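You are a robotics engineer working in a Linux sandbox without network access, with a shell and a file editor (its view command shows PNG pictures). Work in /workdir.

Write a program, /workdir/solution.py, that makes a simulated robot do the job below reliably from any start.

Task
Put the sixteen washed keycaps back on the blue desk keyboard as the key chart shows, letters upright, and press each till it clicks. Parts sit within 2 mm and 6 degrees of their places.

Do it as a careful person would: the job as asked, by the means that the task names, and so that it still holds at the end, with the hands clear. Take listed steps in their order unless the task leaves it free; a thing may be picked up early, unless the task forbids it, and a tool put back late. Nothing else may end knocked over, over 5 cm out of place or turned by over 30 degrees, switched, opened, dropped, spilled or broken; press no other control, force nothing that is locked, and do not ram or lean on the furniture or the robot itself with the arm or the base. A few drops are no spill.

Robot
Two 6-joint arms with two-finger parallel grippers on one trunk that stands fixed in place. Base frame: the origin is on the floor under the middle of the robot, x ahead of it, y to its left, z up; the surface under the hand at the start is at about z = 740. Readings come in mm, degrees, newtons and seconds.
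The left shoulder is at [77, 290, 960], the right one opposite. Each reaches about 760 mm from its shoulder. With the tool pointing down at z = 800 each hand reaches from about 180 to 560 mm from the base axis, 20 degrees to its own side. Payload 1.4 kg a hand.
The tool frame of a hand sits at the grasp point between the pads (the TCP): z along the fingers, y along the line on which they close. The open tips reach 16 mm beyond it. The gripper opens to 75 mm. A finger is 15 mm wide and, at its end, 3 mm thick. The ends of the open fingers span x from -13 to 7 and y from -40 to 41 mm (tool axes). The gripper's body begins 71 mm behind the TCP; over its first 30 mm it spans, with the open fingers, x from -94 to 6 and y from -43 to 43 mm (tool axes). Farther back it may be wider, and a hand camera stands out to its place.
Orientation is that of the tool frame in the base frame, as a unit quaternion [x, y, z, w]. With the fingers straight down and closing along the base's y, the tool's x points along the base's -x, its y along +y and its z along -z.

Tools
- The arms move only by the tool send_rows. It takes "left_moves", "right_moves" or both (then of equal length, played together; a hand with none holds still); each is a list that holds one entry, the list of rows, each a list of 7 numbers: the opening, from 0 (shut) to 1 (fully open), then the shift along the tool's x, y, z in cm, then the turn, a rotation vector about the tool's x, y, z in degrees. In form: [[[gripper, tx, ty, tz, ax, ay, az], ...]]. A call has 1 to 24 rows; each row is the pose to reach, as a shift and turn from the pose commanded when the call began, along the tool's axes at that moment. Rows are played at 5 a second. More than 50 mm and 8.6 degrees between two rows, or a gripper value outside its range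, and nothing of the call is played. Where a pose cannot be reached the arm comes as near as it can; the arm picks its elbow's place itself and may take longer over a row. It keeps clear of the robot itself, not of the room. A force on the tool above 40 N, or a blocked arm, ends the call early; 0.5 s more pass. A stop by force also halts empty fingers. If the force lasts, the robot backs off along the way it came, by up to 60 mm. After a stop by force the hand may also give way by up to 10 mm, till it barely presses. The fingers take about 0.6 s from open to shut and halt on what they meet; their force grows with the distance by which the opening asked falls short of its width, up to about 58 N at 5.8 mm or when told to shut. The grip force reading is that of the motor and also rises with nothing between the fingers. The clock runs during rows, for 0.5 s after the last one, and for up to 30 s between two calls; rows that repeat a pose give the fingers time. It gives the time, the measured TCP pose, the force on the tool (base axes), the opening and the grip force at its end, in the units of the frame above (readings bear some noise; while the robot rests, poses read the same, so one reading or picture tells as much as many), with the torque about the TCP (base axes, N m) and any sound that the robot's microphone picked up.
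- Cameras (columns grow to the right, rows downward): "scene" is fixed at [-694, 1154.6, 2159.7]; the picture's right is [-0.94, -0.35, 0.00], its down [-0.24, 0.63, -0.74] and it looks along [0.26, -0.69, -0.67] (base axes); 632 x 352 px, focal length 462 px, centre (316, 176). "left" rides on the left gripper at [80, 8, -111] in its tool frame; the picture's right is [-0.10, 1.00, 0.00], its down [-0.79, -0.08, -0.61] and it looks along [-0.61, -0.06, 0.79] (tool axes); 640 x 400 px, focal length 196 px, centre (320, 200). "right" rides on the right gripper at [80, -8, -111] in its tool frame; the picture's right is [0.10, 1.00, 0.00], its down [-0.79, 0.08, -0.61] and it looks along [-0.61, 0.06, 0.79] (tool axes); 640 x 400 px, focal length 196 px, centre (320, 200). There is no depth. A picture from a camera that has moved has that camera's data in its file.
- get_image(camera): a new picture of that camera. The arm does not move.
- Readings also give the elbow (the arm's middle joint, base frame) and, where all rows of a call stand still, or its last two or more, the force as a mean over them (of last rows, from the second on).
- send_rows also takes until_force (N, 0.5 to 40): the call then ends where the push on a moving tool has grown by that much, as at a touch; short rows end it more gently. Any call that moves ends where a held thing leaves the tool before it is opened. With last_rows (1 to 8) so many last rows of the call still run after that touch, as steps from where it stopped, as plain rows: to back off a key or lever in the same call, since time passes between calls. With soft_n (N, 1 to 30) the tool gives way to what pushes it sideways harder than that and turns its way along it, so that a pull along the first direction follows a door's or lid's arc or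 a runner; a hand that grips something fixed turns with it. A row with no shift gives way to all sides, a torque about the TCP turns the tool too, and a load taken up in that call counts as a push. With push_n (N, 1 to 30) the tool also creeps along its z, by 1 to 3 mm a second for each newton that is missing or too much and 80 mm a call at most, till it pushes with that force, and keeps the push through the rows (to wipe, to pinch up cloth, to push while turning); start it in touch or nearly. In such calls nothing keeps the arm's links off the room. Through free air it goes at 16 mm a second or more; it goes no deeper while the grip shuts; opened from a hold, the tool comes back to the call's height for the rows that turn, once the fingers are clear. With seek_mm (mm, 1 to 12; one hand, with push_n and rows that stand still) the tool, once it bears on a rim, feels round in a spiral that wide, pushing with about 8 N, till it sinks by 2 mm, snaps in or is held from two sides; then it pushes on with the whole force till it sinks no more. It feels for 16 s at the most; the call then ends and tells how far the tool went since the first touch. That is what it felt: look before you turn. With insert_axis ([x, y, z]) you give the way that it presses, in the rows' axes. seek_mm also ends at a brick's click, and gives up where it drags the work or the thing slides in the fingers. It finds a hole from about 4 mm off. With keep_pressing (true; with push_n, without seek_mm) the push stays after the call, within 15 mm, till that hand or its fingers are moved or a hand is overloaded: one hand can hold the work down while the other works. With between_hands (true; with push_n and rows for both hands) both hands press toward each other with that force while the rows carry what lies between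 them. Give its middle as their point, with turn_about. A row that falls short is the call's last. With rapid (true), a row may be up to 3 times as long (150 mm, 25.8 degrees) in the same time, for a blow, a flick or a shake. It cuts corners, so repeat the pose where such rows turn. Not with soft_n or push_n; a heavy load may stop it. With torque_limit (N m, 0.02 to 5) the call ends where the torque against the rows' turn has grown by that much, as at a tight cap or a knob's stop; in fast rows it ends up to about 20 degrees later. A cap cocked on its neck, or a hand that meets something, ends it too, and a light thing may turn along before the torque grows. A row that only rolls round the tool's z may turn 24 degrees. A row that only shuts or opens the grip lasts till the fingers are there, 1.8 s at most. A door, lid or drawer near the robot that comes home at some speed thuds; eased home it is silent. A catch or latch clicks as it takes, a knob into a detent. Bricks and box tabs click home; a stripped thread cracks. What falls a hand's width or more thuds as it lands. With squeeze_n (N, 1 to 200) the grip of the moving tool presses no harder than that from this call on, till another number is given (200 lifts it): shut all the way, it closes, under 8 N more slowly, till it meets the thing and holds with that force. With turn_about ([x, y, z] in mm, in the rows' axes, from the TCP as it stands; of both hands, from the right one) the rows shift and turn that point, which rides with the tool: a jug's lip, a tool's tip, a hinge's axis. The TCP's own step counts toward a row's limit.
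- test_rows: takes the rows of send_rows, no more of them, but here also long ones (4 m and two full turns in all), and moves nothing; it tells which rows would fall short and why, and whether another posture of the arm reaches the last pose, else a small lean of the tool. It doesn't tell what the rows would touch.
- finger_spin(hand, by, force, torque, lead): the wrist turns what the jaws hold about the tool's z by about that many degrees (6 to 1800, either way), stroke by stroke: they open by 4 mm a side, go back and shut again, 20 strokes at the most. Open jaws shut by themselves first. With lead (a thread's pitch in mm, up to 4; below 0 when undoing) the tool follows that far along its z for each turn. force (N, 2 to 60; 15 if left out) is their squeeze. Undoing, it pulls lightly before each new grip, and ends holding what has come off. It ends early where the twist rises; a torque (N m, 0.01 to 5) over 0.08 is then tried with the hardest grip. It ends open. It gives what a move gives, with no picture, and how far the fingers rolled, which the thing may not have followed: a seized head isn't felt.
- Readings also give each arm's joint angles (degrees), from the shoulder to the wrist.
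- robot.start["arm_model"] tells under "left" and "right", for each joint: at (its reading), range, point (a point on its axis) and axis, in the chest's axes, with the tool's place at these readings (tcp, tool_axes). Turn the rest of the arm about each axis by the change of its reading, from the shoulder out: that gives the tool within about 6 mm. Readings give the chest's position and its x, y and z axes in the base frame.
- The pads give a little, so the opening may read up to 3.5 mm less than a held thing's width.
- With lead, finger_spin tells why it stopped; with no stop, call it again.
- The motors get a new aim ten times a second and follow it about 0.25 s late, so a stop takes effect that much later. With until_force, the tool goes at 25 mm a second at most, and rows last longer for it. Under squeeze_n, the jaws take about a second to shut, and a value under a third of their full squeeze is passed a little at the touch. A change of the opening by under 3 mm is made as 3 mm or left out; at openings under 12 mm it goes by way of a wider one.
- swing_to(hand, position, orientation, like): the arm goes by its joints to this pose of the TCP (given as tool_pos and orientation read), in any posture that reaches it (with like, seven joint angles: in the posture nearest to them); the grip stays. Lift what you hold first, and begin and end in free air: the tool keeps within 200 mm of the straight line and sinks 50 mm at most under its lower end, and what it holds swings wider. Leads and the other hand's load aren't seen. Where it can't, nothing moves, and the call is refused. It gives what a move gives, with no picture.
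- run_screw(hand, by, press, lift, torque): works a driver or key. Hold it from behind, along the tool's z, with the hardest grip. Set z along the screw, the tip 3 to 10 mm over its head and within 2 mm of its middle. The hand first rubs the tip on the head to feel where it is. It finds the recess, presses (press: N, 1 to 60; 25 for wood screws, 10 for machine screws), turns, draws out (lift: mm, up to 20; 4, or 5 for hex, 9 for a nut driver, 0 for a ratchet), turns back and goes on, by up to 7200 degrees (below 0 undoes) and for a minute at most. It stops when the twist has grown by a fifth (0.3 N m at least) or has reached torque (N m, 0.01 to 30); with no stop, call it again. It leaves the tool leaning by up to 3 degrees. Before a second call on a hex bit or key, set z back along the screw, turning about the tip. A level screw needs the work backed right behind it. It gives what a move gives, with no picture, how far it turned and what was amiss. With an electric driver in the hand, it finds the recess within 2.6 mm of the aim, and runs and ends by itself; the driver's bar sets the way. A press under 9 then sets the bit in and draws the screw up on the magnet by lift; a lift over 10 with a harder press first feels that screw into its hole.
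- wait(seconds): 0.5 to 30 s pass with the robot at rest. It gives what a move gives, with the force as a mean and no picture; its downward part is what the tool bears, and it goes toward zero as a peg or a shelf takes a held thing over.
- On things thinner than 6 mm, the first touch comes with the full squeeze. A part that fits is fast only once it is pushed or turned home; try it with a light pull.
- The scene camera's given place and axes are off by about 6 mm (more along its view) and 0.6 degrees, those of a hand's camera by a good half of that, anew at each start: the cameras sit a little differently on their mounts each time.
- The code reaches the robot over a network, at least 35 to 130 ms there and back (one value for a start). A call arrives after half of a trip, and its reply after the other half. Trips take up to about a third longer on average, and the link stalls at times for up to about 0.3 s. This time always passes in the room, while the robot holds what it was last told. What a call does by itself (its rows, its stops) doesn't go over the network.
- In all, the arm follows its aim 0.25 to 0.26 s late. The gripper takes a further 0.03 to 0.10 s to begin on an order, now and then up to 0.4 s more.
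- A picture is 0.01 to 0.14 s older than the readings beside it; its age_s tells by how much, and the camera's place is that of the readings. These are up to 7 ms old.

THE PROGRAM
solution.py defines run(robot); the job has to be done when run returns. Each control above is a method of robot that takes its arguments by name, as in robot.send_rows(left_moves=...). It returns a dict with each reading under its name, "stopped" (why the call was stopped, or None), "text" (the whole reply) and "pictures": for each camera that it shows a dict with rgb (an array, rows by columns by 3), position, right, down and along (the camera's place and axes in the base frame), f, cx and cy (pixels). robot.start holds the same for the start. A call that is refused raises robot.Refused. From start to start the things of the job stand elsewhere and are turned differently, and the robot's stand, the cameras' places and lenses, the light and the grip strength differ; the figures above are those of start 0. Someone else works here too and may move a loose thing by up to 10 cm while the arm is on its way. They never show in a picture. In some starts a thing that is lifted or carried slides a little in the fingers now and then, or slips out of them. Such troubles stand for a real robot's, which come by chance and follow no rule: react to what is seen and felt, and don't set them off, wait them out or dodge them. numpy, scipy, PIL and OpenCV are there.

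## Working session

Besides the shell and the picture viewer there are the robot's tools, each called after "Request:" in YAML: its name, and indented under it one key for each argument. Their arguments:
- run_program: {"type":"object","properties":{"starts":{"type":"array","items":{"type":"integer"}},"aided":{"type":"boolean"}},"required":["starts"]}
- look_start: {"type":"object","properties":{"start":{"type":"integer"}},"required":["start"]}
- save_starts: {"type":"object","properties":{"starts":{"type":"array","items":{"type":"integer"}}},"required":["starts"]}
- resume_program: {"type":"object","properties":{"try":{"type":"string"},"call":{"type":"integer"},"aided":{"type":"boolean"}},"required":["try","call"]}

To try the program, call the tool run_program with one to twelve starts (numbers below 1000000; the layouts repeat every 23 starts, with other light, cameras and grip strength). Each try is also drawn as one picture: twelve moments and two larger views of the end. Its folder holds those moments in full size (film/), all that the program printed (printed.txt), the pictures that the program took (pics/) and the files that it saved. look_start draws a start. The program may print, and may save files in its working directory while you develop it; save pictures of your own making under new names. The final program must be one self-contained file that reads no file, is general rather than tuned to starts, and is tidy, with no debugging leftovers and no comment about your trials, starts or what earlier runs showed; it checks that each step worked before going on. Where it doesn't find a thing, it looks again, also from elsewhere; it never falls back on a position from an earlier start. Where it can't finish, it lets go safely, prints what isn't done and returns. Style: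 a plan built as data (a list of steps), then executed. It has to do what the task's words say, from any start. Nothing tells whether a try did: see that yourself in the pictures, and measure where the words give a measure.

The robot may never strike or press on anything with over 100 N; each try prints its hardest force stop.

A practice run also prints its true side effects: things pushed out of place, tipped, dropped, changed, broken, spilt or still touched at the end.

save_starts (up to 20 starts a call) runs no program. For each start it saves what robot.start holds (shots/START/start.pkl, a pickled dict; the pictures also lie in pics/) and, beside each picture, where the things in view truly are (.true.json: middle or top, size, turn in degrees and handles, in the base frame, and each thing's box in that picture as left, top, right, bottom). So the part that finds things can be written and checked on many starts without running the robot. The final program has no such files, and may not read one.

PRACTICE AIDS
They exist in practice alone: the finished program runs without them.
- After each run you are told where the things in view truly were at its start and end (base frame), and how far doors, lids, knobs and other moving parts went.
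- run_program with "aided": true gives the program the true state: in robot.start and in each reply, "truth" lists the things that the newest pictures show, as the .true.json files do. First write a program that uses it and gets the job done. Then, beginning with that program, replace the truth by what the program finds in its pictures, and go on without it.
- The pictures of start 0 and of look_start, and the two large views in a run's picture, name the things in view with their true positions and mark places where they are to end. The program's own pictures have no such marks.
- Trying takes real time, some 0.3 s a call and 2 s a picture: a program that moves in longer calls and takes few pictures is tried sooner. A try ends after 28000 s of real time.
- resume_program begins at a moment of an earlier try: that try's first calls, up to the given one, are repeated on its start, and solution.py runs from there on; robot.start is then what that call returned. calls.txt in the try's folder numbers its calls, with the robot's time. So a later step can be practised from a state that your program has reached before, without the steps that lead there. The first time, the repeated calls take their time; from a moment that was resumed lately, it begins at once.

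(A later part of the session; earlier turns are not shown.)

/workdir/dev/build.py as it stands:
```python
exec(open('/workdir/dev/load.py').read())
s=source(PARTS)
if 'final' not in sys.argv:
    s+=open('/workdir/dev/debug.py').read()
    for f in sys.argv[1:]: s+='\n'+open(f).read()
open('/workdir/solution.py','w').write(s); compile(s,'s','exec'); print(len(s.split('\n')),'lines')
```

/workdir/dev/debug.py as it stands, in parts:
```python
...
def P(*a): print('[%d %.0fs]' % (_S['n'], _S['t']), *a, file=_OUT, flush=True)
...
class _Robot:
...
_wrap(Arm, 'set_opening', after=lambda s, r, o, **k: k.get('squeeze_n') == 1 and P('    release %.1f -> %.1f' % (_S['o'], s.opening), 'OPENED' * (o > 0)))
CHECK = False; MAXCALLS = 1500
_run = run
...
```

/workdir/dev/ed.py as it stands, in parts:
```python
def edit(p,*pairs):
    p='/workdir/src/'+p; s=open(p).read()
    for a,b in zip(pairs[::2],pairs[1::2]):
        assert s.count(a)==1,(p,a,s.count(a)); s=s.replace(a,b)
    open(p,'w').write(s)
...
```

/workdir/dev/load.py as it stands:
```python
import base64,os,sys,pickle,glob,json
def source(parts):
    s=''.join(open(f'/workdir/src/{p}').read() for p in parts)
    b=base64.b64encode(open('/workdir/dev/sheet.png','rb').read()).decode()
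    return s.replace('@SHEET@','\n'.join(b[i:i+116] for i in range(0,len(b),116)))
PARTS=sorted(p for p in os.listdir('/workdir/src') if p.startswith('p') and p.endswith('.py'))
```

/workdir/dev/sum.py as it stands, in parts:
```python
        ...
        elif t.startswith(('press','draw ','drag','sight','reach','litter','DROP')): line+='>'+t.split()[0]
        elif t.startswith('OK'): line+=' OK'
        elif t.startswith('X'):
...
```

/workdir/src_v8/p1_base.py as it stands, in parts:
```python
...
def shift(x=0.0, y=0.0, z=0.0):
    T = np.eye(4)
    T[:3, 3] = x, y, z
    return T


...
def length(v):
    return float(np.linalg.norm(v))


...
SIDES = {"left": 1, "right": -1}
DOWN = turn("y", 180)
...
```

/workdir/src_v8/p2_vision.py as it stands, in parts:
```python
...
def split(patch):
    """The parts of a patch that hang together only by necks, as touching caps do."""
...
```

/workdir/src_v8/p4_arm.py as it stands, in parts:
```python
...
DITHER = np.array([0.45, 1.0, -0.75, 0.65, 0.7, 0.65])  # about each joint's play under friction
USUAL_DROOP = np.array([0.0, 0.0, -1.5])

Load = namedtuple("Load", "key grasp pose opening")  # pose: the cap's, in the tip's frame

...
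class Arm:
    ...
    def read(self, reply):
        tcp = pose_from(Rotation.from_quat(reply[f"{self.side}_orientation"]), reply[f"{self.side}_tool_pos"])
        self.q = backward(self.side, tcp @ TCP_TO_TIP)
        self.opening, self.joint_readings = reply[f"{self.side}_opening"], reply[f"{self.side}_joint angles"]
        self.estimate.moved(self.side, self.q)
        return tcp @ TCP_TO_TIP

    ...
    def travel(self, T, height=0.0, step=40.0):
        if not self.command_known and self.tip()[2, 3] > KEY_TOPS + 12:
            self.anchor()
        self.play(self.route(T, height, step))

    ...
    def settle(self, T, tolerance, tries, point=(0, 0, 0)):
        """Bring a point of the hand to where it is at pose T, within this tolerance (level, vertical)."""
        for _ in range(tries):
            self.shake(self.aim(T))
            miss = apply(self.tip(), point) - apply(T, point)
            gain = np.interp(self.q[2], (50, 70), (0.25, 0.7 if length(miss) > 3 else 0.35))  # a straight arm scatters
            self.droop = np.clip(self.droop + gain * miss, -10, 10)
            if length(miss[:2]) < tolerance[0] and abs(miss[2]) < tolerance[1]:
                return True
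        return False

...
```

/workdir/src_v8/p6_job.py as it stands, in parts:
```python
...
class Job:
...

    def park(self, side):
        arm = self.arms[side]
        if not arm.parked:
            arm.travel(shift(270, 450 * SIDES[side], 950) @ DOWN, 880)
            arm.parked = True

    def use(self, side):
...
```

Request:
run_program:
  starts: [2314,2306,2316,2317]
  aided: true

```text
start 2314: the program ran to its end; ended at 3049 s after 1207 calls; force stops 0; side effects: none; picture: runs/066_start2314/film.png
truly, at the start (base frame, mm): blue desk keyboard middle [423.0, 103.0, 753.0], turned -88.0 degrees; three keycap middle [632.0, -157.0, 745.0], turned 72.0 degrees; seven keycap middle [306.0, 37.0, 745.0], turned -34.0 degrees; back keycap middle [549.0, -71.0, 745.0], turned 87.0 degrees; tab keycap middle [218.0, 6.0, 745.0], turned -109.0 degrees; letter w keycap middle [593.0, 163.0, 745.0], turned -49.0 degrees; letter r keycap middle [480.0, 381.0, 745.0], turned 4.0 degrees; letter y keycap middle [523.0, 333.0, 745.0], turned 34.0 degrees; letter p keycap middle [353.0, -180.0, 745.0], turned 52.0 degrees; letter d keycap middle [572.0, 204.0, 745.0], turned 163.0 degrees; letter g keycap middle [409.0, -189.0, 745.0], turned -151.0 degrees; letter k keycap middle [556.0, -1.0, 745.0], turned -169.0 degrees; enter keycap middle [246.0, 370.0, 745.0], turned -112.0 degrees; letter c keycap middle [427.0, 293.0, 745.0], turned 113.0 degrees; letter b keycap middle [304.0, 149.0, 745.0], turned 65.0 degrees; letter m keycap middle [303.0, 353.0, 745.0], turned 105.0 degrees
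truly, at the end (base frame, mm): blue desk keyboard middle [423.0, 103.0, 753.0], turned -88.0 degrees; three keycap middle [459.0, 180.0, 761.0], turned -88.0 degrees; seven keycap middle [461.0, 104.0, 761.0], turned -89.0 degrees; back keycap middle [465.0, -20.0, 761.0], turned -88.0 degrees; tab keycap middle [439.0, 232.0, 761.0], turned -88.0 degrees; letter w keycap middle [440.0, 189.0, 761.0], turned -88.0 degrees; letter r keycap middle [441.0, 151.0, 761.0], turned -88.0 degrees; letter y keycap middle [442.0, 113.0, 761.0], turned -88.0 degrees; letter p keycap middle [444.0, 37.0, 761.0], turned -88.0 degrees; letter d keycap middle [421.0, 165.0, 761.0], turned -88.0 degrees; letter g keycap middle [422.0, 127.0, 761.0], turned -88.0 degrees; letter k keycap middle [424.0, 69.0, 761.0], turned -87.0 degrees; enter keycap middle [426.0, -19.0, 761.0], turned -89.0 degrees; letter c keycap middle [403.0, 155.0, 761.0], turned -88.0 degrees; letter b keycap middle [404.0, 116.0, 761.0], turned -88.0 degrees; letter m keycap middle [405.0, 78.0, 761.0], turned -88.0 degrees
16 of 16 caps have clicked home.

start 2306: the program ran to its end; ended at 2021 s after 868 calls; force stops 0; side effects: none; picture: runs/066_start2306/film.png
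truly, at the start (base frame, mm): blue desk keyboard middle [464.0, 42.0, 753.0], turned -94.0 degrees; three keycap middle [441.0, -322.0, 745.0], turned 115.0 degrees; seven keycap middle [227.0, 196.0, 745.0], turned -39.0 degrees; back keycap middle [560.0, -324.0, 745.0], turned 107.0 degrees; tab keycap middle [556.0, -93.0, 745.0], turned -78.0 degrees; letter w keycap middle [565.0, -200.0, 745.0], turned -147.0 degrees; letter r keycap middle [667.0, 158.0, 745.0], turned -78.0 degrees; letter y keycap middle [629.0, 324.0, 745.0], turned 159.0 degrees; letter p keycap middle [565.0, -145.0, 745.0], turned 76.0 degrees; letter d keycap middle [256.0, 79.0, 745.0], turned 100.0 degrees; letter g keycap middle [457.0, -182.0, 745.0], turned 17.0 degrees; letter k keycap middle [503.0, -326.0, 745.0], turned 58.0 degrees; enter keycap middle [356.0, 67.0, 745.0], turned 114.0 degrees; letter c keycap middle [589.0, 170.0, 745.0], turned 52.0 degrees; letter b keycap middle [340.0, -18.0, 745.0], turned -49.0 degrees; letter m keycap middle [564.0, 101.0, 745.0], turned 144.0 degrees
truly, at the end (base frame, mm): blue desk keyboard middle [463.0, 43.0, 753.0], turned -93.0 degrees; three keycap middle [506.0, 116.0, 761.0], turned -93.0 degrees; seven keycap middle [502.0, 40.0, 761.0], turned -94.0 degrees; back keycap middle [494.0, -83.0, 761.0], turned -93.0 degrees; tab keycap middle [490.0, 170.0, 761.0], turned -95.0 degrees; letter w keycap middle [488.0, 127.0, 761.0], turned -93.0 degrees; letter r keycap middle [485.0, 89.0, 761.0], turned -94.0 degrees; letter y keycap middle [483.0, 51.0, 761.0], turned -94.0 degrees; letter p keycap middle [478.0, -25.0, 761.0], turned -94.0 degrees; letter d keycap middle [467.0, 104.0, 761.0], turned -93.0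 degrees; letter g keycap middle [465.0, 66.0, 761.0], turned -93.0 degrees; letter k keycap middle [461.0, 9.0, 761.0], turned -95.0 degrees; enter keycap middle [456.0, -79.0, 761.0], turned -93.0 degrees; letter c keycap middle [448.0, 96.0, 761.0], turned -94.0 degrees; letter b keycap middle [445.0, 58.0, 761.0], turned -94.0 degrees; letter m keycap middle [443.0, 20.0, 761.0], turned -93.0 degrees
16 of 16 caps have clicked home.

start 2316: the program ran to its end; ended at 2841 s after 1163 calls; force stops 1, the hardest at 40 N; side effects: none; picture: runs/066_start2316/film.png
truly, at the start (base frame, mm): blue desk keyboard middle [522.0, -115.0, 753.0], turned -89.0 degrees; three keycap middle [415.0, -284.0, 745.0], turned -28.0 degrees; seven keycap middle [676.0, -12.0, 745.0], turned -49.0 degrees; back keycap middle [429.0, 21.0, 745.0], turned -31.0 degrees; tab keycap middle [391.0, -131.0, 745.0], turned -160.0 degrees; letter w keycap middle [632.0, -43.0, 745.0], turned -122.0 degrees; letter r keycap middle [670.0, -63.0, 745.0], turned -88.0 degrees; letter y keycap middle [272.0, -31.0, 745.0], turned -54.0 degrees; letter p keycap middle [454.0, -405.0, 745.0], turned -20.0 degrees; letter d keycap middle [419.0, -58.0, 745.0], turned -140.0 degrees; letter g keycap middle [294.0, -292.0, 745.0], turned 13.0 degrees; enter keycap middle [544.0, 194.0, 745.0], turned -6.0 degrees; letter c keycap middle [295.0, 37.0, 745.0], turned 68.0 degrees; letter m keycap middle [454.0, 122.0, 745.0], turned 85.0 degrees; space bar middle [649.0, -202.0, 745.0], turned 121.0 degrees; green lithium cell middle [508.0, 260.0, 754.0], turned 0.0 degrees
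truly, at the end (base frame, mm): blue desk keyboard middle [521.0, -115.0, 753.0], turned -89.0 degrees; three keycap middle [558.0, -39.0, 761.0], turned -93.0 degrees; seven keycap middle [559.0, -115.0, 761.0], turned -91.0 degrees; back keycap middle [561.0, -239.0, 761.0], turned -89.0 degrees; tab keycap middle [538.0, 13.0, 761.0], turned -89.0 degrees; letter w keycap middle [539.0, -29.0, 761.0], turned -89.0 degrees; letter r keycap middle [540.0, -67.0, 761.0], turned -90.0 degrees; letter y keycap middle [540.0, -106.0, 761.0], turned -90.0 degrees; letter d keycap middle [520.0, -53.0, 761.0], turned -89.0 degrees; letter g keycap middle [521.0, -92.0, 761.0], turned -90.0 degrees; letter k keycap middle [522.0, -149.0, 761.0], turned -90.0 degrees; enter keycap middle [523.0, -237.0, 761.0], turned -90.0 degrees; letter c keycap middle [501.0, -63.0, 761.0], turned -90.0 degrees; letter b keycap middle [502.0, -101.0, 761.0], turned -90.0 degrees; letter m keycap middle [503.0, -139.0, 761.0], turned -90.0 degrees; space bar middle [483.0, -104.0, 761.0], turned 90.0 degrees
16 of 16 caps have clicked home.

start 2317: the program ran to its end; ended at 1963 s after 855 calls; force stops 0; side effects: none; picture: runs/066_start2317/film.png
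truly, at the start (base frame, mm): blue desk keyboard middle [419.0, 31.0, 753.0], turned -89.0 degrees; three keycap middle [594.0, -262.0, 745.0], turned -77.0 degrees; seven keycap middle [542.0, 50.0, 745.0], turned -84.0 degrees; back keycap middle [201.0, -45.0, 745.0], turned -163.0 degrees; tab keycap middle [413.0, 254.0, 745.0], turned 69.0 degrees; letter w keycap middle [558.0, -69.0, 745.0], turned 121.0 degrees; letter r keycap middle [319.0, 42.0, 745.0], turned 25.0 degrees; letter y keycap middle [279.0, 333.0, 745.0], turned 141.0 degrees; letter p keycap middle [267.0, 18.0, 745.0], turned 138.0 degrees; letter d keycap middle [564.0, 100.0, 745.0], turned -90.0 degrees; letter g keycap middle [536.0, 5.0, 745.0], turned -156.0 degrees; letter k keycap middle [424.0, -153.0, 745.0], turned -114.0 degrees; enter keycap middle [521.0, -156.0, 745.0], turned -99.0 degrees; letter c keycap middle [204.0, 108.0, 745.0], turned 12.0 degrees; letter b keycap middle [505.0, -88.0, 745.0], turned -45.0 degrees; letter m keycap middle [560.0, 156.0, 745.0], turned 147.0 degrees
truly, at the end (base frame, mm): blue desk keyboard middle [418.0, 30.0, 753.0], turned -90.0 degrees; three keycap middle [455.0, 107.0, 761.0], turned -89.0 degrees; seven keycap middle [456.0, 31.0, 761.0], turned -90.0 degrees; back keycap middle [457.0, -93.0, 761.0], turned -90.0 degrees; tab keycap middle [436.0, 159.0, 761.0], turned -89.0 degrees; letter w keycap middle [436.0, 116.0, 761.0], turned -90.0 degrees; letter r keycap middle [437.0, 78.0, 761.0], turned -90.0 degrees; letter y keycap middle [437.0, 40.0, 761.0], turned -89.0 degrees; letter p keycap middle [438.0, -36.0, 761.0], turned -89.0 degrees; letter d keycap middle [417.0, 92.0, 761.0], turned -90.0 degrees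; letter g keycap middle [418.0, 54.0, 761.0], turned -89.0 degrees; letter k keycap middle [418.0, -3.0, 761.0], turned -90.0 degrees; enter keycap middle [419.0, -91.0, 761.0], turned -89.0 degrees; letter c keycap middle [398.0, 83.0, 761.0], turned -90.0 degrees; letter b keycap middle [399.0, 44.0, 761.0], turned -89.0 degrees; letter m keycap middle [399.0, 6.0, 761.0], turned -90.0 degrees
16 of 16 caps have clicked home.
```

```bash
cd /workdir && sed -i 's/MAXCALLS = 1500/MAXCALLS = 2600/' dev/debug.py; sed -i "s/elif t.startswith('OK'): line+=' OK'/elif t.startswith('OK'): line+=' OK'\n        elif t.startswith('X') and 'X withdraw' not in t and line.endswith(' OK') and 'the held' in t: pass/" dev/sum.py; python3 dev/sum.py 066_start2314 066_start2306 066_start2316 066_start2317 | cut -c1-420
```

```text
===== 066_start2314 [1207 3049s] done real 1974 missing []
Tab@342: r-12(the hand does not get down to it@369) l-12>put l12>ins OK
Back@409: r27(the hand does not get down to it@435) r-27(the hand does not get down to it@461) r38(the hand does not get down to it@487)
Enter@488: l12>put r12(the hand does not get down to it@533) r12(the hand does not get down to it@558) l20>ins OK
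K@664: r33(the hand does not get down to it@690) l38s-14>put l12>ins OK
3@734: r43(the hand does not get down to it@761) r47s-14(gone) v1 r38(the hand does not get down to it@794)
Back@795: r27(the hand does not get down to it@819) r-27(the hand does not get down to it@845) r38(the hand does not get down to it@871) r27(the hand does not get down to it@896) r33(the hand does not get down to it@921) l43>put r20(the hand does not get down to it@971)
3@972: r38(the hand does not get down to it@997) r43s-14(the hand does not get down to it@1022) r38(the hand does not get down to it@1047) r43s-14(the hand does not get down to it@1072) r43(gone) v1 r-37s14(the hand does not get down to it@1104)
inspect@1105:(the arm could not go there@1106) v3
inspect@1195: | plain 13
===== 066_start2306 [868 2021s] done real 1519 missing []
Back@75: r20(GRIP@86) v1 r12>ins OK
G@202: r27>ins(SLIP@227)>reach>ins v1 OK
Y@491: l33>put l-12>ins(SLIP@530) v1 l-12t102>put v1 l43t102>put v1 l12>ins OK
inspect@852: v4
inspect@867: | plain 13
===== 066_start2316 [1163 2841s] done real 2000 missing []
P@179: r20>ins(NOCLICK@225)>put r-12>ins OK
Tab@399: l27(the hand does not get down to it@426) l27(the hand does not get down to it@451) r33>ins OK
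W@550: l43(gone) v1 l43(gone) v1 r43s-28>put r27>ins OK
Space@743:>drag>drag>drag>drag>drag v8 r-12>ins OK
R@893:>drag v1 r43s14>put(SLIP@955) v9 r43t102>put v1 r27>ins OK
7@1048:>drag(FORCE@1054)>drag>drag v3 l47>put r27>ins OK
inspect@1152: v3
inspect@1162: | plain 10
===== 066_start2317 [855 1963s] done real 1462 missing []
Back@139: r-12(gone) v1
R@180: l12(mv) l-12>ins OK
G@299: l27(GRIP@343) v1
Back@487: r-12(gone) v1 r-12(gone) v1 l-12>put r-12>ins OK
G@603: l27>ins(SLIP@630) v2 l12t180(mv) l12t102>put v1 r47t180>put v1 r38t102>put v1 r20>ins OK
inspect@837: v4
inspect@854: | plain 13
```

```bash
cd /workdir && grep -n "mount" runs/066_start2314/out.txt | head; awk -F'[[ ]' '$2>=409 && $2<=436' runs/066_start2314/out.txt | cut -c1-170 | head -50
```

```text
1:[10 9s] mount left [ 78.73   7.77 -99.92]
2:[20 18s] mount right [  84.63   -7.82 -114.57]
[409 923s] == seat Back 12
[409 923s]   move 4.5 carry right p27 s0 w37 ([420.0, -120.0, 740.0], 0)
[410 924s]     anchor True
[411 928s]   pick Back right p27 s0 w37 [549. -76. 740.] 86 tilt 0
[414 936s]     see Back 4 True tip change [ 0.24 -0.87  0.6 ] 0.15 deg
[420 957s]     settle False [ -0.31  -7.47 -11.3 ] droop [  9.8 -10.  -10. ]
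[421 957s]     see Back 4 True tip change [ 3.03  0.23 -0.29] 0.04 deg
[427 978s]     settle False [  0.2   -7.96 -11.5 ] droop [  9.71 -10.   -10.  ]
[428 978s]     see Back 4 True tip change [3.71 0.35 0.14] 0.46 deg
[434 999s]     settle False [ -0.42  -8.09 -10.34] droop [  9.72 -10.   -10.  ]
[435 999s]     see Back 4 True tip change [3.81 0.47 0.19] 0.11 deg
[435 999s]   X close_in Trouble the hand does not get down to it
[436 1000s]   move 4.5 carry right p-27 s0 w18 ([420.0, -120.0, 740.0], 0)
[436 1000s]   pick Back right p-27 s0 w18 [549. -84. 740.] 86 tilt 0
```

```bash
cd /workdir && awk -F'[[ ]' '$2>=300 && $2<=410' runs/066_start2314/out.txt | grep -v " see " | cut -c1-190 | head -60; grep -n "anchor\|  ! " runs/066_start2314/out.txt | cut -c1-230 | head -20
```

```text
[302 667s]     shut 14.2
[302 667s]     feel h 7.59 est 7.72
[302 667s]     grip 14.2 [ 0.08 -0.01 -0.59 -0.06  0.06  0.  ]
[303 670s]   insert
[306 679s]     load [-0.29 -0.  ] 14.2
[309 690s]     settle True [ 0.05  0.3  -0.14] droop [-0.99  0.82 -1.86]
[310 690s]     load [-0.02 -0.  ] 14.2
[311 693s]     settle True [ 0.02 -0.29  0.38] droop [-0.98  0.72 -1.72]
[312 697s]    ! ['heard: snap']
[312 697s]     push (0, 0, -6) off [-0.53  0.79 -0.21] F [-4.3, 1.7, 4.6] open 14.2 True
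[313 700s]   OK M
[314 702s]     release 14.2 -> 14.4 
[315 704s]   X release Trouble stopped in row 4 (left hand): the held thing left the tool; the commanded pose is now the measured one
[316 705s] == seat 3 3.5
[316 705s]   move 5.3 carry right p38 s0 w18 ([330.0, 90.0, 740.0], 0)
[316 705s] == seat 7 3.5
[316 705s]   move 0.5 insert left p12 s0 w18 stem
[316 705s]   pick 7 left p12 s0 w18 [309.  35. 740.] -35 tilt 0
[317 706s]     anchor True
[321 716s]     settle True [-1.07  0.82  0.55] droop [-0.37  0.29 -1.31]
[324 724s]     settle True [-0.49  0.38  0.38] droop [-0.63  0.87 -0.85]
[327 727s]     shut 14.2
[327 727s]     feel h 7.59 est 7.38
[327 727s]     grip 14.2 [ 0.63 -0.01 -0.59 -0.09 -0.28 -0.  ]
[328 729s]   insert
[330 732s]     load [0.1 0. ] 14.2
[333 742s]     settle True [ 0.08  0.43 -0.4 ] droop [-1.2   0.85 -1.83]
[334 742s]     load [-0.01 -0.  ] 14.2
[335 746s]     settle True [ 0.14 -0.17  0.35] droop [-1.15  0.79 -1.71]
[336 746s]     load [-0.02 -0.  ] 14.2
[337 750s]     settle True [-0.12  0.09  0.74] droop [-1.19  0.82 -1.45]
[338 753s]    ! ['heard: snap']
[338 753s]     push (0, 0, -6) off [-0.23  0.03 -0.44] F [4.1, -2.1, 6.6] open 14.2 True
[339 756s]   OK 7
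[340 758s]     release 14.2 -> 14.4 
[341 760s]   X release Trouble stopped in row 5 (left hand): the held thing left the tool; the commanded pose is now the measured one
[342 760s] == seat Tab 12
[342 760s]   move 3.7 carry right p-12 s0 w18 ([300.0, 90.0, 740.0], 0)
[343 762s]     anchor True
[345 768s]   pick Tab right p-12 s0 w18 [220.   5. 740.] -110 tilt 0
[354 796s]     settle False [ 4.21 -1.1  -6.89] droop [ 10. -10. -10.]
[361 816s]     settle False [ 4.16 -0.63 -6.38] droop [ 10. -10. -10.]
[368 837s]     settle False [ 4.25 -1.83 -7.3 ] droop [ 10. -10. -10.]
[369 837s]   X close_in Trouble the hand does not get down to it
[370 839s]   move 3.9 carry left p-12 s0 w27 ([390.0, 300.0, 740.0], 0)
[371 843s]   pick Tab left p-12 s0 w27 [219.   5. 740.] -110 tilt 0
[375 854s]     settle True [0.04 0.27 0.76] droop [ 0.01  0.1  -1.23]
[377 858s]     settle True [-0.16  0.56  0.15] droop [-0.04  0.29 -1.18]
[380 862s]     shut 25.0
[380 862s]     feel h 4.78 est 5.19
[380 862s]     grip 25.0 [ 0.02  0.26  0.22  0.11 -0.13 -0.  ]
[381 864s]   set down [390. 300. 740.] -80
[384 871s]     settle True [-1.49  0.63 -0.67] droop [-0.57  0.51 -1.41]
[385 874s]     settle True [-0.02 -0.14 -0.22] droop [-0.57  0.46 -1.49]
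[388 880s]   move 0.5 insert left p12 s0 w18 stem
[388 880s]   pick Tab left p12 s0 w18 [390. 300. 740.] -80 tilt 0
[392 891s]     settle True [-1.19  0.95  0.37] droop [-0.99  0.79 -1.36]
[394 895s]     settle True [-0.15 -1.02 -0.35] droop [-1.04  0.44 -1.48]
[397 898s]     shut 14.4
[397 898s]     feel h 7.15 est 6.57
53:[94 172s]    ! ['heard: snap']
69:[99 181s]     anchor True
87:[120 235s]    ! ['heard: snap']
95:[125 244s]     anchor True
111:[144 289s]    ! ['heard: snap']
118:[149 297s]     anchor True
154:[196 412s]    ! ['heard: snap']
163:[201 420s]     anchor True
194:[239 516s]    ! ['heard: snap']
204:[244 525s]     anchor True
224:[264 580s]    ! ['heard: snap']
232:[269 589s]     anchor True
252:[287 634s]    ! ['heard: snap']
260:[292 643s]     anchor True
276:[312 697s]    ! ['heard: snap']
286:[317 706s]     anchor True
308:[338 753s]    ! ['heard: snap']
315:[343 762s]     anchor True
363:[405 916s]    ! ['heard: snap']
370:[410 924s]     anchor True
```

```bash
cd /workdir && awk -F'[[ ]' '$2>=74 && $2<=128' runs/066_start2314/out.txt | grep -v " see " | grep -E "pick|anchor|settle|X|!|release" | cut -c1-200 | head -40; awk -F'[[ ]' '$2>=1100 && $2<=1112' runs/066_start2314/out.txt | grep -v " see " | cut -c1-330 | head; sed -n '120,128p;341,348p' runs/066_start2314/calls.txt | tr '\n' ';'; sed -n 90,125p dev/debug.py | cut -c1-220
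```

```text
[75 124s]   pick Space left p-12 s0 w18 [329. 238. 740.] 82 tilt 0
[79 136s]     settle True [-0.54  0.04  1.12] droop [-0.19  0.02 -1.11]
[81 139s]     settle True [-0.92 -0.11  0.45] droop [-0.51 -0.02 -0.95]
[89 158s]     settle True [-0.33  0.04  0.28] droop [-0.62 -0.01 -0.85]
[91 161s]     settle True [-0.49  0.3   0.47] droop [-0.79  0.1  -0.69]
[94 172s]    ! ['heard: snap']
[96 176s]     release 14.4 -> 14.6 
[97 178s]   X release Trouble stopped in row 4 (left hand): the held thing left the tool; the commanded pose is now the measured one
[98 179s]   pick R left p12 s0 w18 [489. 377. 740.] 3 tilt 0
[99 181s]     anchor True
[103 194s]     settle True [-1.13 -0.32  0.76] droop [-0.39 -0.11 -1.24]
[107 204s]     settle True [-0.57 -0.49 -0.28] droop [-1.58 -0.38 -1.93]
[116 225s]     settle True [0.32 0.61 0.83] droop [-0.8   0.41 -1.21]
[119 232s]     settle True [ 0.65 -0.29  0.49] droop [-0.91  0.43 -1.15]
[120 235s]    ! ['heard: snap']
[122 240s]     release 14.4 -> 14.9 
[123 242s]   X release Trouble stopped in row 5 (left hand): the held thing left the tool; the commanded pose is now the measured one
[124 243s]   pick Y left p12 s0 w18 [531. 328. 740.] 33 tilt 0
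[125 244s]     anchor True
[1103 2817s]     settle False [  5.52 -18.71 -19.22] droop [ 10. -10. -10.]
[1104 2817s]   X close_in Trouble the hand does not get down to it
[1105 2819s] == seat inspect
[1106 2820s]    ! ["right hand out of reach, approached as far as the arm can: row 2 (row 2: the arm can't take that pose from this posture; short by 10.0 mm and 0.0 degrees)"]
[1106 2820s]   X park Trouble the arm could not go there
[1107 2821s]     anchor True
[1111 2829s]  view left [471. 223. 835.] -11 True lying 2 unread 10 ([461.0, 104.0, 761.0], -89.0, 0, [755.0, 766.0])
120 235.3 s send_rows;121 238.7 s send_rows;122 239.9 s send_rows;123 241.9 s send_rows;124 242.9 s send_rows;125 243.9 s swing_to;126 249.3 s send_rows;127 251.1 s send_rows;128 254.5 s send_rows;341 759.5 s send_rows;342 760.5 s send_rows;343 761.6 s swing_to;344 767.0 s send_rows;345 767.8 s send_rows;346 771.4 s send_rows;347 774.9 s send_rows;348 775.0 s get_image;Estimate.lose = _lose2
def _rel(s, arm, **k):
    if CHECK and arm.load:
        key, g, held, _ = arm.load; p = arm.look()
        ok = s.scene.see_keyboard(p, search=False)
        P('    seated vs held', ok, between(s.scene.slot(key), arm.tip() @ held), 'prior', between(s.scene.slot(key), arm.tip() @ _S['ins'].pose)[:3], _tr(key.name))
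        _LOG.append(dict(k='seated', n=p.n, name=key.name, grasp=tuple(g), held=held, prior=_S['ins'].pose, true=inverse(arm.tip()) @ s.scene.slot(key)))
_wrap(Job, 'withdraw', before=lambda s, *a, **k: _S.update(wd=1), after=lambda s, *a, **k: _S.update(wd=0))
_wrap(Job, "release", before=lambda s, arm, o, w, **k: _S.update(o=arm.opening))
_wrap(Arm, 'set_opening', after=lambda s, r, o, **k: k.get('squeeze_n') == 1 and P('    release %.1f -> %.1f' % (_S['o'], s.opening), 'OPENED' * (o > 0)))
CHECK = False; MAXCALLS = 2600
_run = run
def run(robot):
    t = _time.time()
    try: _run(_Robot(robot))
    except Exception: P(_tb.format_exc()); print('CRASH')
    P('done', 'real %.0f' % (_time.time() - t), 'missing', [n for n in WASHED if n not in _S['job'].scene.seated]); _pk.dump(_LOG, open('log.pkl', 'wb'))
```

```bash
cd /workdir && python3 - <<'E'
import pickle,re,numpy as np
np.set_printoptions(precision=1,suppress=True,linewidth=200)
L=pickle.load(open('runs/066_start2314/log.pkl','rb'))
looks={e['n']:e for e in L if e['k']=='look'}
for l in open('runs/066_start2314/out.txt'):
    m=re.match(r'\[(\d+) \d+s\]  view (\w+) \[(.*?)\]',l)
    if m and (m[2]=='right' or int(m[1])<75):
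        e=looks[int(m[1])]; T=np.array(list(map(float,m[3].split())))
        print(m[1],m[2],T,e['tip'][:3,3]-T,e['q'])
for n in (14,16,18,20,348): 
    e=looks[n]; print(n,e['side'],e['tip'][:3,3],e['q'])
E
sed -n 1,24p runs/066_start2314/calls.txt | tr '\n' ';'
```

```text
23 right [379.   2. 900.] [ 2.4 -1.4  4.6] [ 49.1  40.2  63.8  75.4  90.3 -80.1]
27 left [415.  73. 860.] [-2.9  1.6  3. ] [ 38.6  37.   78.4  64.9  89.5 -79.5]
30 left [415.   6. 830.] [2.  1.5 6.7] [ 43.5  48.3  65.8  68.4  88.8 -80.1]
33 left [444. 143. 830.] [-0.2  0.9 -3.9] [ 24.6  46.1  72.1  65.7  88.3 -38.1]
36 left [384. 101. 900.] [ 4.4 -1.2 -4.4] [ 33.8  35.4  74.1  73.8  88.2 -38. ]
40 right [388.  15. 860.] [1.6 1.7 5.5] [37.6 44.8 64.6 70.8 87.4 81.2]
43 right [389.  31. 830.] [ 0.6 -2.7  5.8] [ 50.2  49.1  63.8  68.1  87.6 -79.3]
46 right [345.  32. 830.] [-0.8  1.3  4.9] [45.5 49.3 63.6 67.4 87.6 39.3]
49 right [336. -31. 900.] [ 3.3  3.6 -2.6] [39.7 33.5 76.1 70.1 87.6 39.1]
53 left [352. 193. 820.] [ 1.8 -0.7  6.9] [ 18.5  26.1 105.   52.   87.9  -0.9]
56 left [465. 288. 820.] [ 0.9 -1.2  4. ] [ 0.5 45.8 72.9 64.1 88.2  0.1]
59 left [536. 295. 820.] [1.  1.  5.3] [  4.6  54.   57.9  70.7  88.2 -80.7]
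63 right [ 435. -182.  820.] [-3.8 -2.4  4.6] [16.7 41.2 80.4 59.3 87.1  0.8]
66 right [ 531. -168.  820.] [1.3 3.3 5.5] [10.3 56.3 53.1 70.  87.5 82.1]
70 left [286. 380. 820.] [0.7 2.5 5.1] [-21.2  13.5 123.3  46.6  88.4  -0.1]
74 right [ 522. -220.  820.] [-2.4 -1.6  5.1] [ 3.5 50.5 63.9 65.9 87.3 81.6]
770 right [ 521. -217.  840.] [  7.4 -10.5 -20.3] [ 3.8 54.6 57.3 69.1 90.4 82.7]
1080 right [ 511. -206.  840.] [  5.6 -10.  -22.5] [ 5.7 52.9 60.9 67.8 91.1 82.8]
14 right [ 260.9 -379.6  845.4] [-15.6  18.5 115.9  59.9  93.3 -15.4]
16 right [ 260.9 -379.9  845.1] [-15.6  18.5 115.9  59.8  93.4 -15.3]
18 right [ 260.2 -379.4  844.8] [-15.5  18.5 116.1  59.8  93.4 -15.2]
20 right [ 260.2 -379.3  844.7] [-15.5  18.5 116.1  59.7  93.4 -15.2]
348 right [223.8  -6.3 783.4] [62.1 46.8 84.6 62.3 89.6 -5.8]
1 1.2 s send_rows;2 2.8 s send_rows;3 4.0 s send_rows;4 4.1 s get_image;5 5.5 s send_rows;6 5.6 s get_image;7 7.0 s send_rows;8 7.1 s get_image;9 8.6 s send_rows;10 8.7 s get_image;11 10.4 s send_rows;12 11.8 s send_rows;13 13.0 s send_rows;14 13.1 s get_image;15 14.5 s send_rows;16 14.6 s get_image;17 16.1 s send_rows;18 16.1 s get_image;19 17.6 s send_rows;20 17.7 s get_image;21 23.2 s send_rows;22 24.4 s send_rows;23 24.5 s get_image;24 30.5 s send_rows;
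```

Request:
save_starts:
  starts: [2314]

```text
shots/2314: start.pkl, pics/000_scene.true.json, pics/000_right.true.json, pics/000_left.true.json
```

```bash
cd /workdir && cat > dev/x11.py <<'E'
MAXCALLS = 190
_ga = _Robot.__getattr__
def _ga2(s, k):
    g = _ga(s, k)
    def h(**kw):
        r = g(**kw)
        if 'right_tool_pos' in r and 'job' in _S:
            for side, arm in _S['job'].arms.items():
                p = np.array(r[side + '_tool_pos'])
                if arm.parked and length(p - _S.get('idle' + side, 0)) > 0.6: P('IDLE', side, k, p, bool(r['stopped'])); _S['idle' + side] = p
        return r
    return h
_Robot.__getattr__ = _ga2
E
python3 dev/build.py dev/x11.py
```

```text
2247 lines
```

Request:
run_program:
  starts: [2314]
  aided: true

```text
start 2314: the program ran to its end; ended at 409 s after 191 calls; force stops 0; side effects: keys p is still touched; picture: runs/068_start2314/film.png
truly, at the start (base frame, mm): blue desk keyboard middle [423.0, 103.0, 753.0], turned -88.0 degrees; three keycap middle [632.0, -157.0, 745.0], turned 72.0 degrees; seven keycap middle [306.0, 37.0, 745.0], turned -34.0 degrees; back keycap middle [549.0, -71.0, 745.0], turned 87.0 degrees; tab keycap middle [218.0, 6.0, 745.0], turned -109.0 degrees; letter w keycap middle [593.0, 163.0, 745.0], turned -49.0 degrees; letter r keycap middle [480.0, 381.0, 745.0], turned 4.0 degrees; letter y keycap middle [523.0, 333.0, 745.0], turned 34.0 degrees; letter p keycap middle [353.0, -180.0, 745.0], turned 52.0 degrees; letter d keycap middle [572.0, 204.0, 745.0], turned 163.0 degrees; letter g keycap middle [409.0, -189.0, 745.0], turned -151.0 degrees; letter k keycap middle [556.0, -1.0, 745.0], turned -169.0 degrees; enter keycap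 middle [246.0, 370.0, 745.0], turned -112.0 degrees; letter c keycap middle [427.0, 293.0, 745.0], turned 113.0 degrees; letter b keycap middle [304.0, 149.0, 745.0], turned 65.0 degrees; letter m keycap middle [303.0, 353.0, 745.0], turned 105.0 degrees
truly, at the end (base frame, mm): blue desk keyboard middle [423.0, 103.0, 753.0], turned -88.0 degrees; three keycap middle [632.0, -157.0, 745.0], turned 72.0 degrees; seven keycap middle [306.0, 37.0, 745.0], turned -34.0 degrees; back keycap middle [549.0, -71.0, 745.0], turned 87.0 degrees; tab keycap middle [218.0, 6.0, 745.0], turned -109.0 degrees; letter r keycap middle [441.0, 151.0, 761.0], turned -88.0 degrees; letter y keycap middle [442.0, 113.0, 761.0], turned -88.0 degrees; letter p keycap middle [444.0, 37.0, 761.0], turned -88.0 degrees; letter g keycap middle [409.0, -189.0, 745.0], turned -151.0 degrees; letter k keycap middle [556.0, -1.0, 745.0], turned -169.0 degrees; enter keycap middle [246.0, 370.0, 745.0], turned -112.0 degrees; letter c keycap middle [427.0, 293.0, 745.0], turned 113.0 degrees; letter b keycap middle [304.0, 149.0, 745.0], turned 65.0 degrees; space bar middle [385.0, 114.0, 761.0], turned -88.0 degrees; key chart middle [781.0, 203.0, 873.0], turned -89.0 degrees; green lithium cell middle [408.0, 460.0, 754.0], turned 0.0 degrees
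CRASH
```

```bash
cd /workdir && grep -E "IDLE|X release|anchor" runs/067_start2314/out.txt | cut -c1-110 | tail -22
```

```text
grep: runs/067_start2314/out.txt: No such file or directory
```

```bash
cd /workdir && grep -E "IDLE|X release|anchor" runs/068_start2314/out.txt | cut -c1-110 | tail -22
```

```text
[45 71s] IDLE left send_rows [266.7 447.  966.1] False
[51 81s] IDLE right send_rows [ 277.1 -447.1  963.6] False
[60 92s] IDLE right send_rows [ 276.5 -447.2  963.6] False
[64 102s] IDLE left send_rows [269.1 446.2 965.7] False
[70 115s] IDLE left send_rows [268.4 446.3 965.7] False
[71 120s] IDLE right send_rows [ 281.1 -447.5  964.7] False
[72 123s] IDLE right send_rows [ 280.3 -447.3  964.6] False
[79 136s] IDLE right send_rows [ 279.7 -447.   964.5] False
[85 154s] IDLE right send_rows [ 279.1 -446.8  964.5] False
[92 171s]   X release Trouble stopped in row 5 (left hand): the held thing left the tool; the commanded pose i
[94 174s]     anchor True
[120 238s]   X release Trouble stopped in row 5 (left hand): the held thing left the tool; the commanded pose 
[122 240s]     anchor True
[148 304s]   X release Trouble stopped in row 5 (left hand): the held thing left the tool; the commanded pose 
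[150 307s]     anchor True
[152 315s] IDLE left send_rows [270.5 444.2 965.5] False
[157 329s] IDLE left send_rows [269.9 444.  965.6] False
[170 353s] IDLE left send_rows [269.3 443.8 965.6] False
[172 363s] IDLE right send_rows [ 278.9 -448.2  965.6] False
[175 370s] IDLE right send_rows [ 278.2 -448.   965.3] False
[181 383s] IDLE right send_rows [ 277.6 -447.9  965.4] False
[191 409s] IDLE right send_rows [ 277.  -447.9  965.6] False
```

```bash
cd /workdir && awk -F'[[ ]' '$2>=148 && $2<=172' runs/068_start2314/out.txt | grep -E "pick|settle|anchor|!" | cut -c1-150; echo; python3 - <<'E'
import glob,re
# first settle of an arm after the other arm has had stops
import collections
for d in sorted(glob.glob('runs/06[36]_start*'))+sorted(glob.glob('runs/05[89]_start*')):
    try: L=open(d+'/out.txt').read().split('\n')
    except: continue
    side=None; out=[]; new=False; n=0
    for l in L:
        m=re.search(r' pick \S+ (left|right)',l)
        if m:
            if m[1]!=side: new=True; k=n; n=0
            side=m[1]
        if 'X release' in l: n+=1
        m=re.search(r'settle \w+ \[.*\] droop \[(.*)\]',l)
        if m and new:
            new=False; v=[float(x) for x in m[1].split()]; out.append('%s%d:%.0f'%(side[0],k,max(map(abs,v))))
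    print(d[5:],' '.join(out))
E
```

```text
[150 307s]     anchor True
[151 312s]   pick P right p12 s0 w18 [ 355. -182.  740.] 51 tilt 0
[157 329s]     settle True [ 1.42 -0.67 -0.04] droop [ 3.55 -3.58 -3.31]
[159 333s]     settle True [-0.27 -0.95 -0.71] droop [ 3.45 -3.91 -3.55]
[166 344s]     settle True [ 0.75 -0.45 -1.25] droop [ 3.71 -4.07 -3.99]
[167 347s]     settle True [ 0.93 -0.34  0.02] droop [ 4.04 -4.19 -3.98]
[171 358s]   pick P left p12 s0 w18 [330. -60. 740.] 51 tilt 0

063_start27 r0:1 l2:3 r1:2 l1:4 r4:3 l2:5 r1:2 l3:10 r1:1
063_start39 r0:3 l6:6 r0:2 l1:10 r0:2 l1:10 r0:1 r0:1 l6:2 r0:4
063_start42 l0:2 r13:4 l0:1
063_start50 l0:1 r1:2 l1:3 r1:4 l1:2 r3:3 l2:4 r1:1 l2:6 r1:4 l1:3 r1:6
063_start62 r0:1 l6:4 r0:1 l1:10 r0:1 l1:10 r0:1 l1:10 r1:2 l5:6 r0:2
063_start66 r0:1 l3:4 r1:4 l5:3 r2:8 l1:1 r1:4 l1:3 r0:3
063_start73 r0:2 l2:8 r1:6 l1:5 r4:3 l2:3 r1:1 l3:2 r1:2
063_start96 r0:2 l2:2 r1:1 l1:3 r2:4 l1:3 r1:5 l2:5 r1:2 l3:8 r1:2
066_start2306 r0:1 l1:4 r0:1 l1:9 r1:2 l1:1 r3:1 l0:1 r1:5 l0:2 r3:10 l2:2 r1:4 l0:2
066_start2314 l0:1 r3:4 l0:2 r1:7 l0:2 r5:10 l0:1 r1:10 l0:1 r0:10 l0:1 r3:10 l0:2 r1:10 l0:1 r0:10 l1:2
066_start2316 r0:3 l6:9 r0:2 l1:10 r0:2 l1:9 r0:1 r0:2 l5:3 r0:1
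066_start2317 l0:1 r2:3 l1:2 r4:6 l1:1 r1:4 l1:6 l0:1 r0:5 l1:4 r1:2 l1:3 r1:2
058_start50 
059_start50 
059_start66 
```

```bash
cd /workdir && cat dev/ed.py | head -20; python3 - <<'E'
exec(open('/workdir/dev/ed.py').read())
edit('p6_job.py','''    def park(self, side):
        arm = self.arms[side]
        if not arm.parked:
            arm.travel(shift(270, 450 * SIDES[side], 950) @ DOWN, 880)
            arm.parked = True
''','''    def park(self, side):
        arm = self.arms[side]
        if not arm.parked:
            arm.travel(shift(270, 450 * SIDES[side], 950) @ DOWN, 880)
            arm.parked, arm.command_known = True, False  # a stop of the other arm changes its command too
''')
edit('p4_arm.py','''            self.droop = np.clip(self.droop + gain * miss, -10, 10)
''','''            self.droop = np.clip(self.droop + gain * miss, -MOST_DROOP, MOST_DROOP)
            self.command_known &= np.abs(self.droop).max() < MOST_DROOP
''','''USUAL_DROOP = np.array([0.0, 0.0, -1.5])
''','''USUAL_DROOP = np.array([0.0, 0.0, -1.5])
MOST_DROOP = 10.0
''')
E
python3 dev/build.py; grep -n "MOST_DROOP\|command_known" src/*.py
```

```text
def edit(p,*pairs):
    p='/workdir/src/'+p; s=open(p).read()
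    for a,b in zip(pairs[::2],pairs[1::2]):
        assert s.count(a)==1,(p,a,s.count(a)); s=s.replace(a,b)
    open(p,'w').write(s)
def span(p,a,b=None):
    s=open('/workdir/src/'+p).read(); i=s.index(a); return s[i:s.index(b,i)] if b else s[i:]
2235 lines
src/p4_arm.py:9:MOST_DROOP = 10.0
src/p4_arm.py:42:        self.command_known = True
src/p4_arm.py:92:        self.command_known &= not (stopped or "out of reach" in text)
src/p4_arm.py:108:            self.command, self.command_known, self.droop = tcp @ TCP_TO_TIP, True, USUAL_DROOP
src/p4_arm.py:151:        if not self.command_known and self.tip()[2, 3] > KEY_TOPS + 12:
src/p4_arm.py:171:            self.droop = np.clip(self.droop + gain * miss, -MOST_DROOP, MOST_DROOP)
src/p4_arm.py:172:            self.command_known &= np.abs(self.droop).max() < MOST_DROOP
src/p6_job.py:30:            arm.parked, arm.command_known = True, False  # a stop of the other arm changes its command too
```

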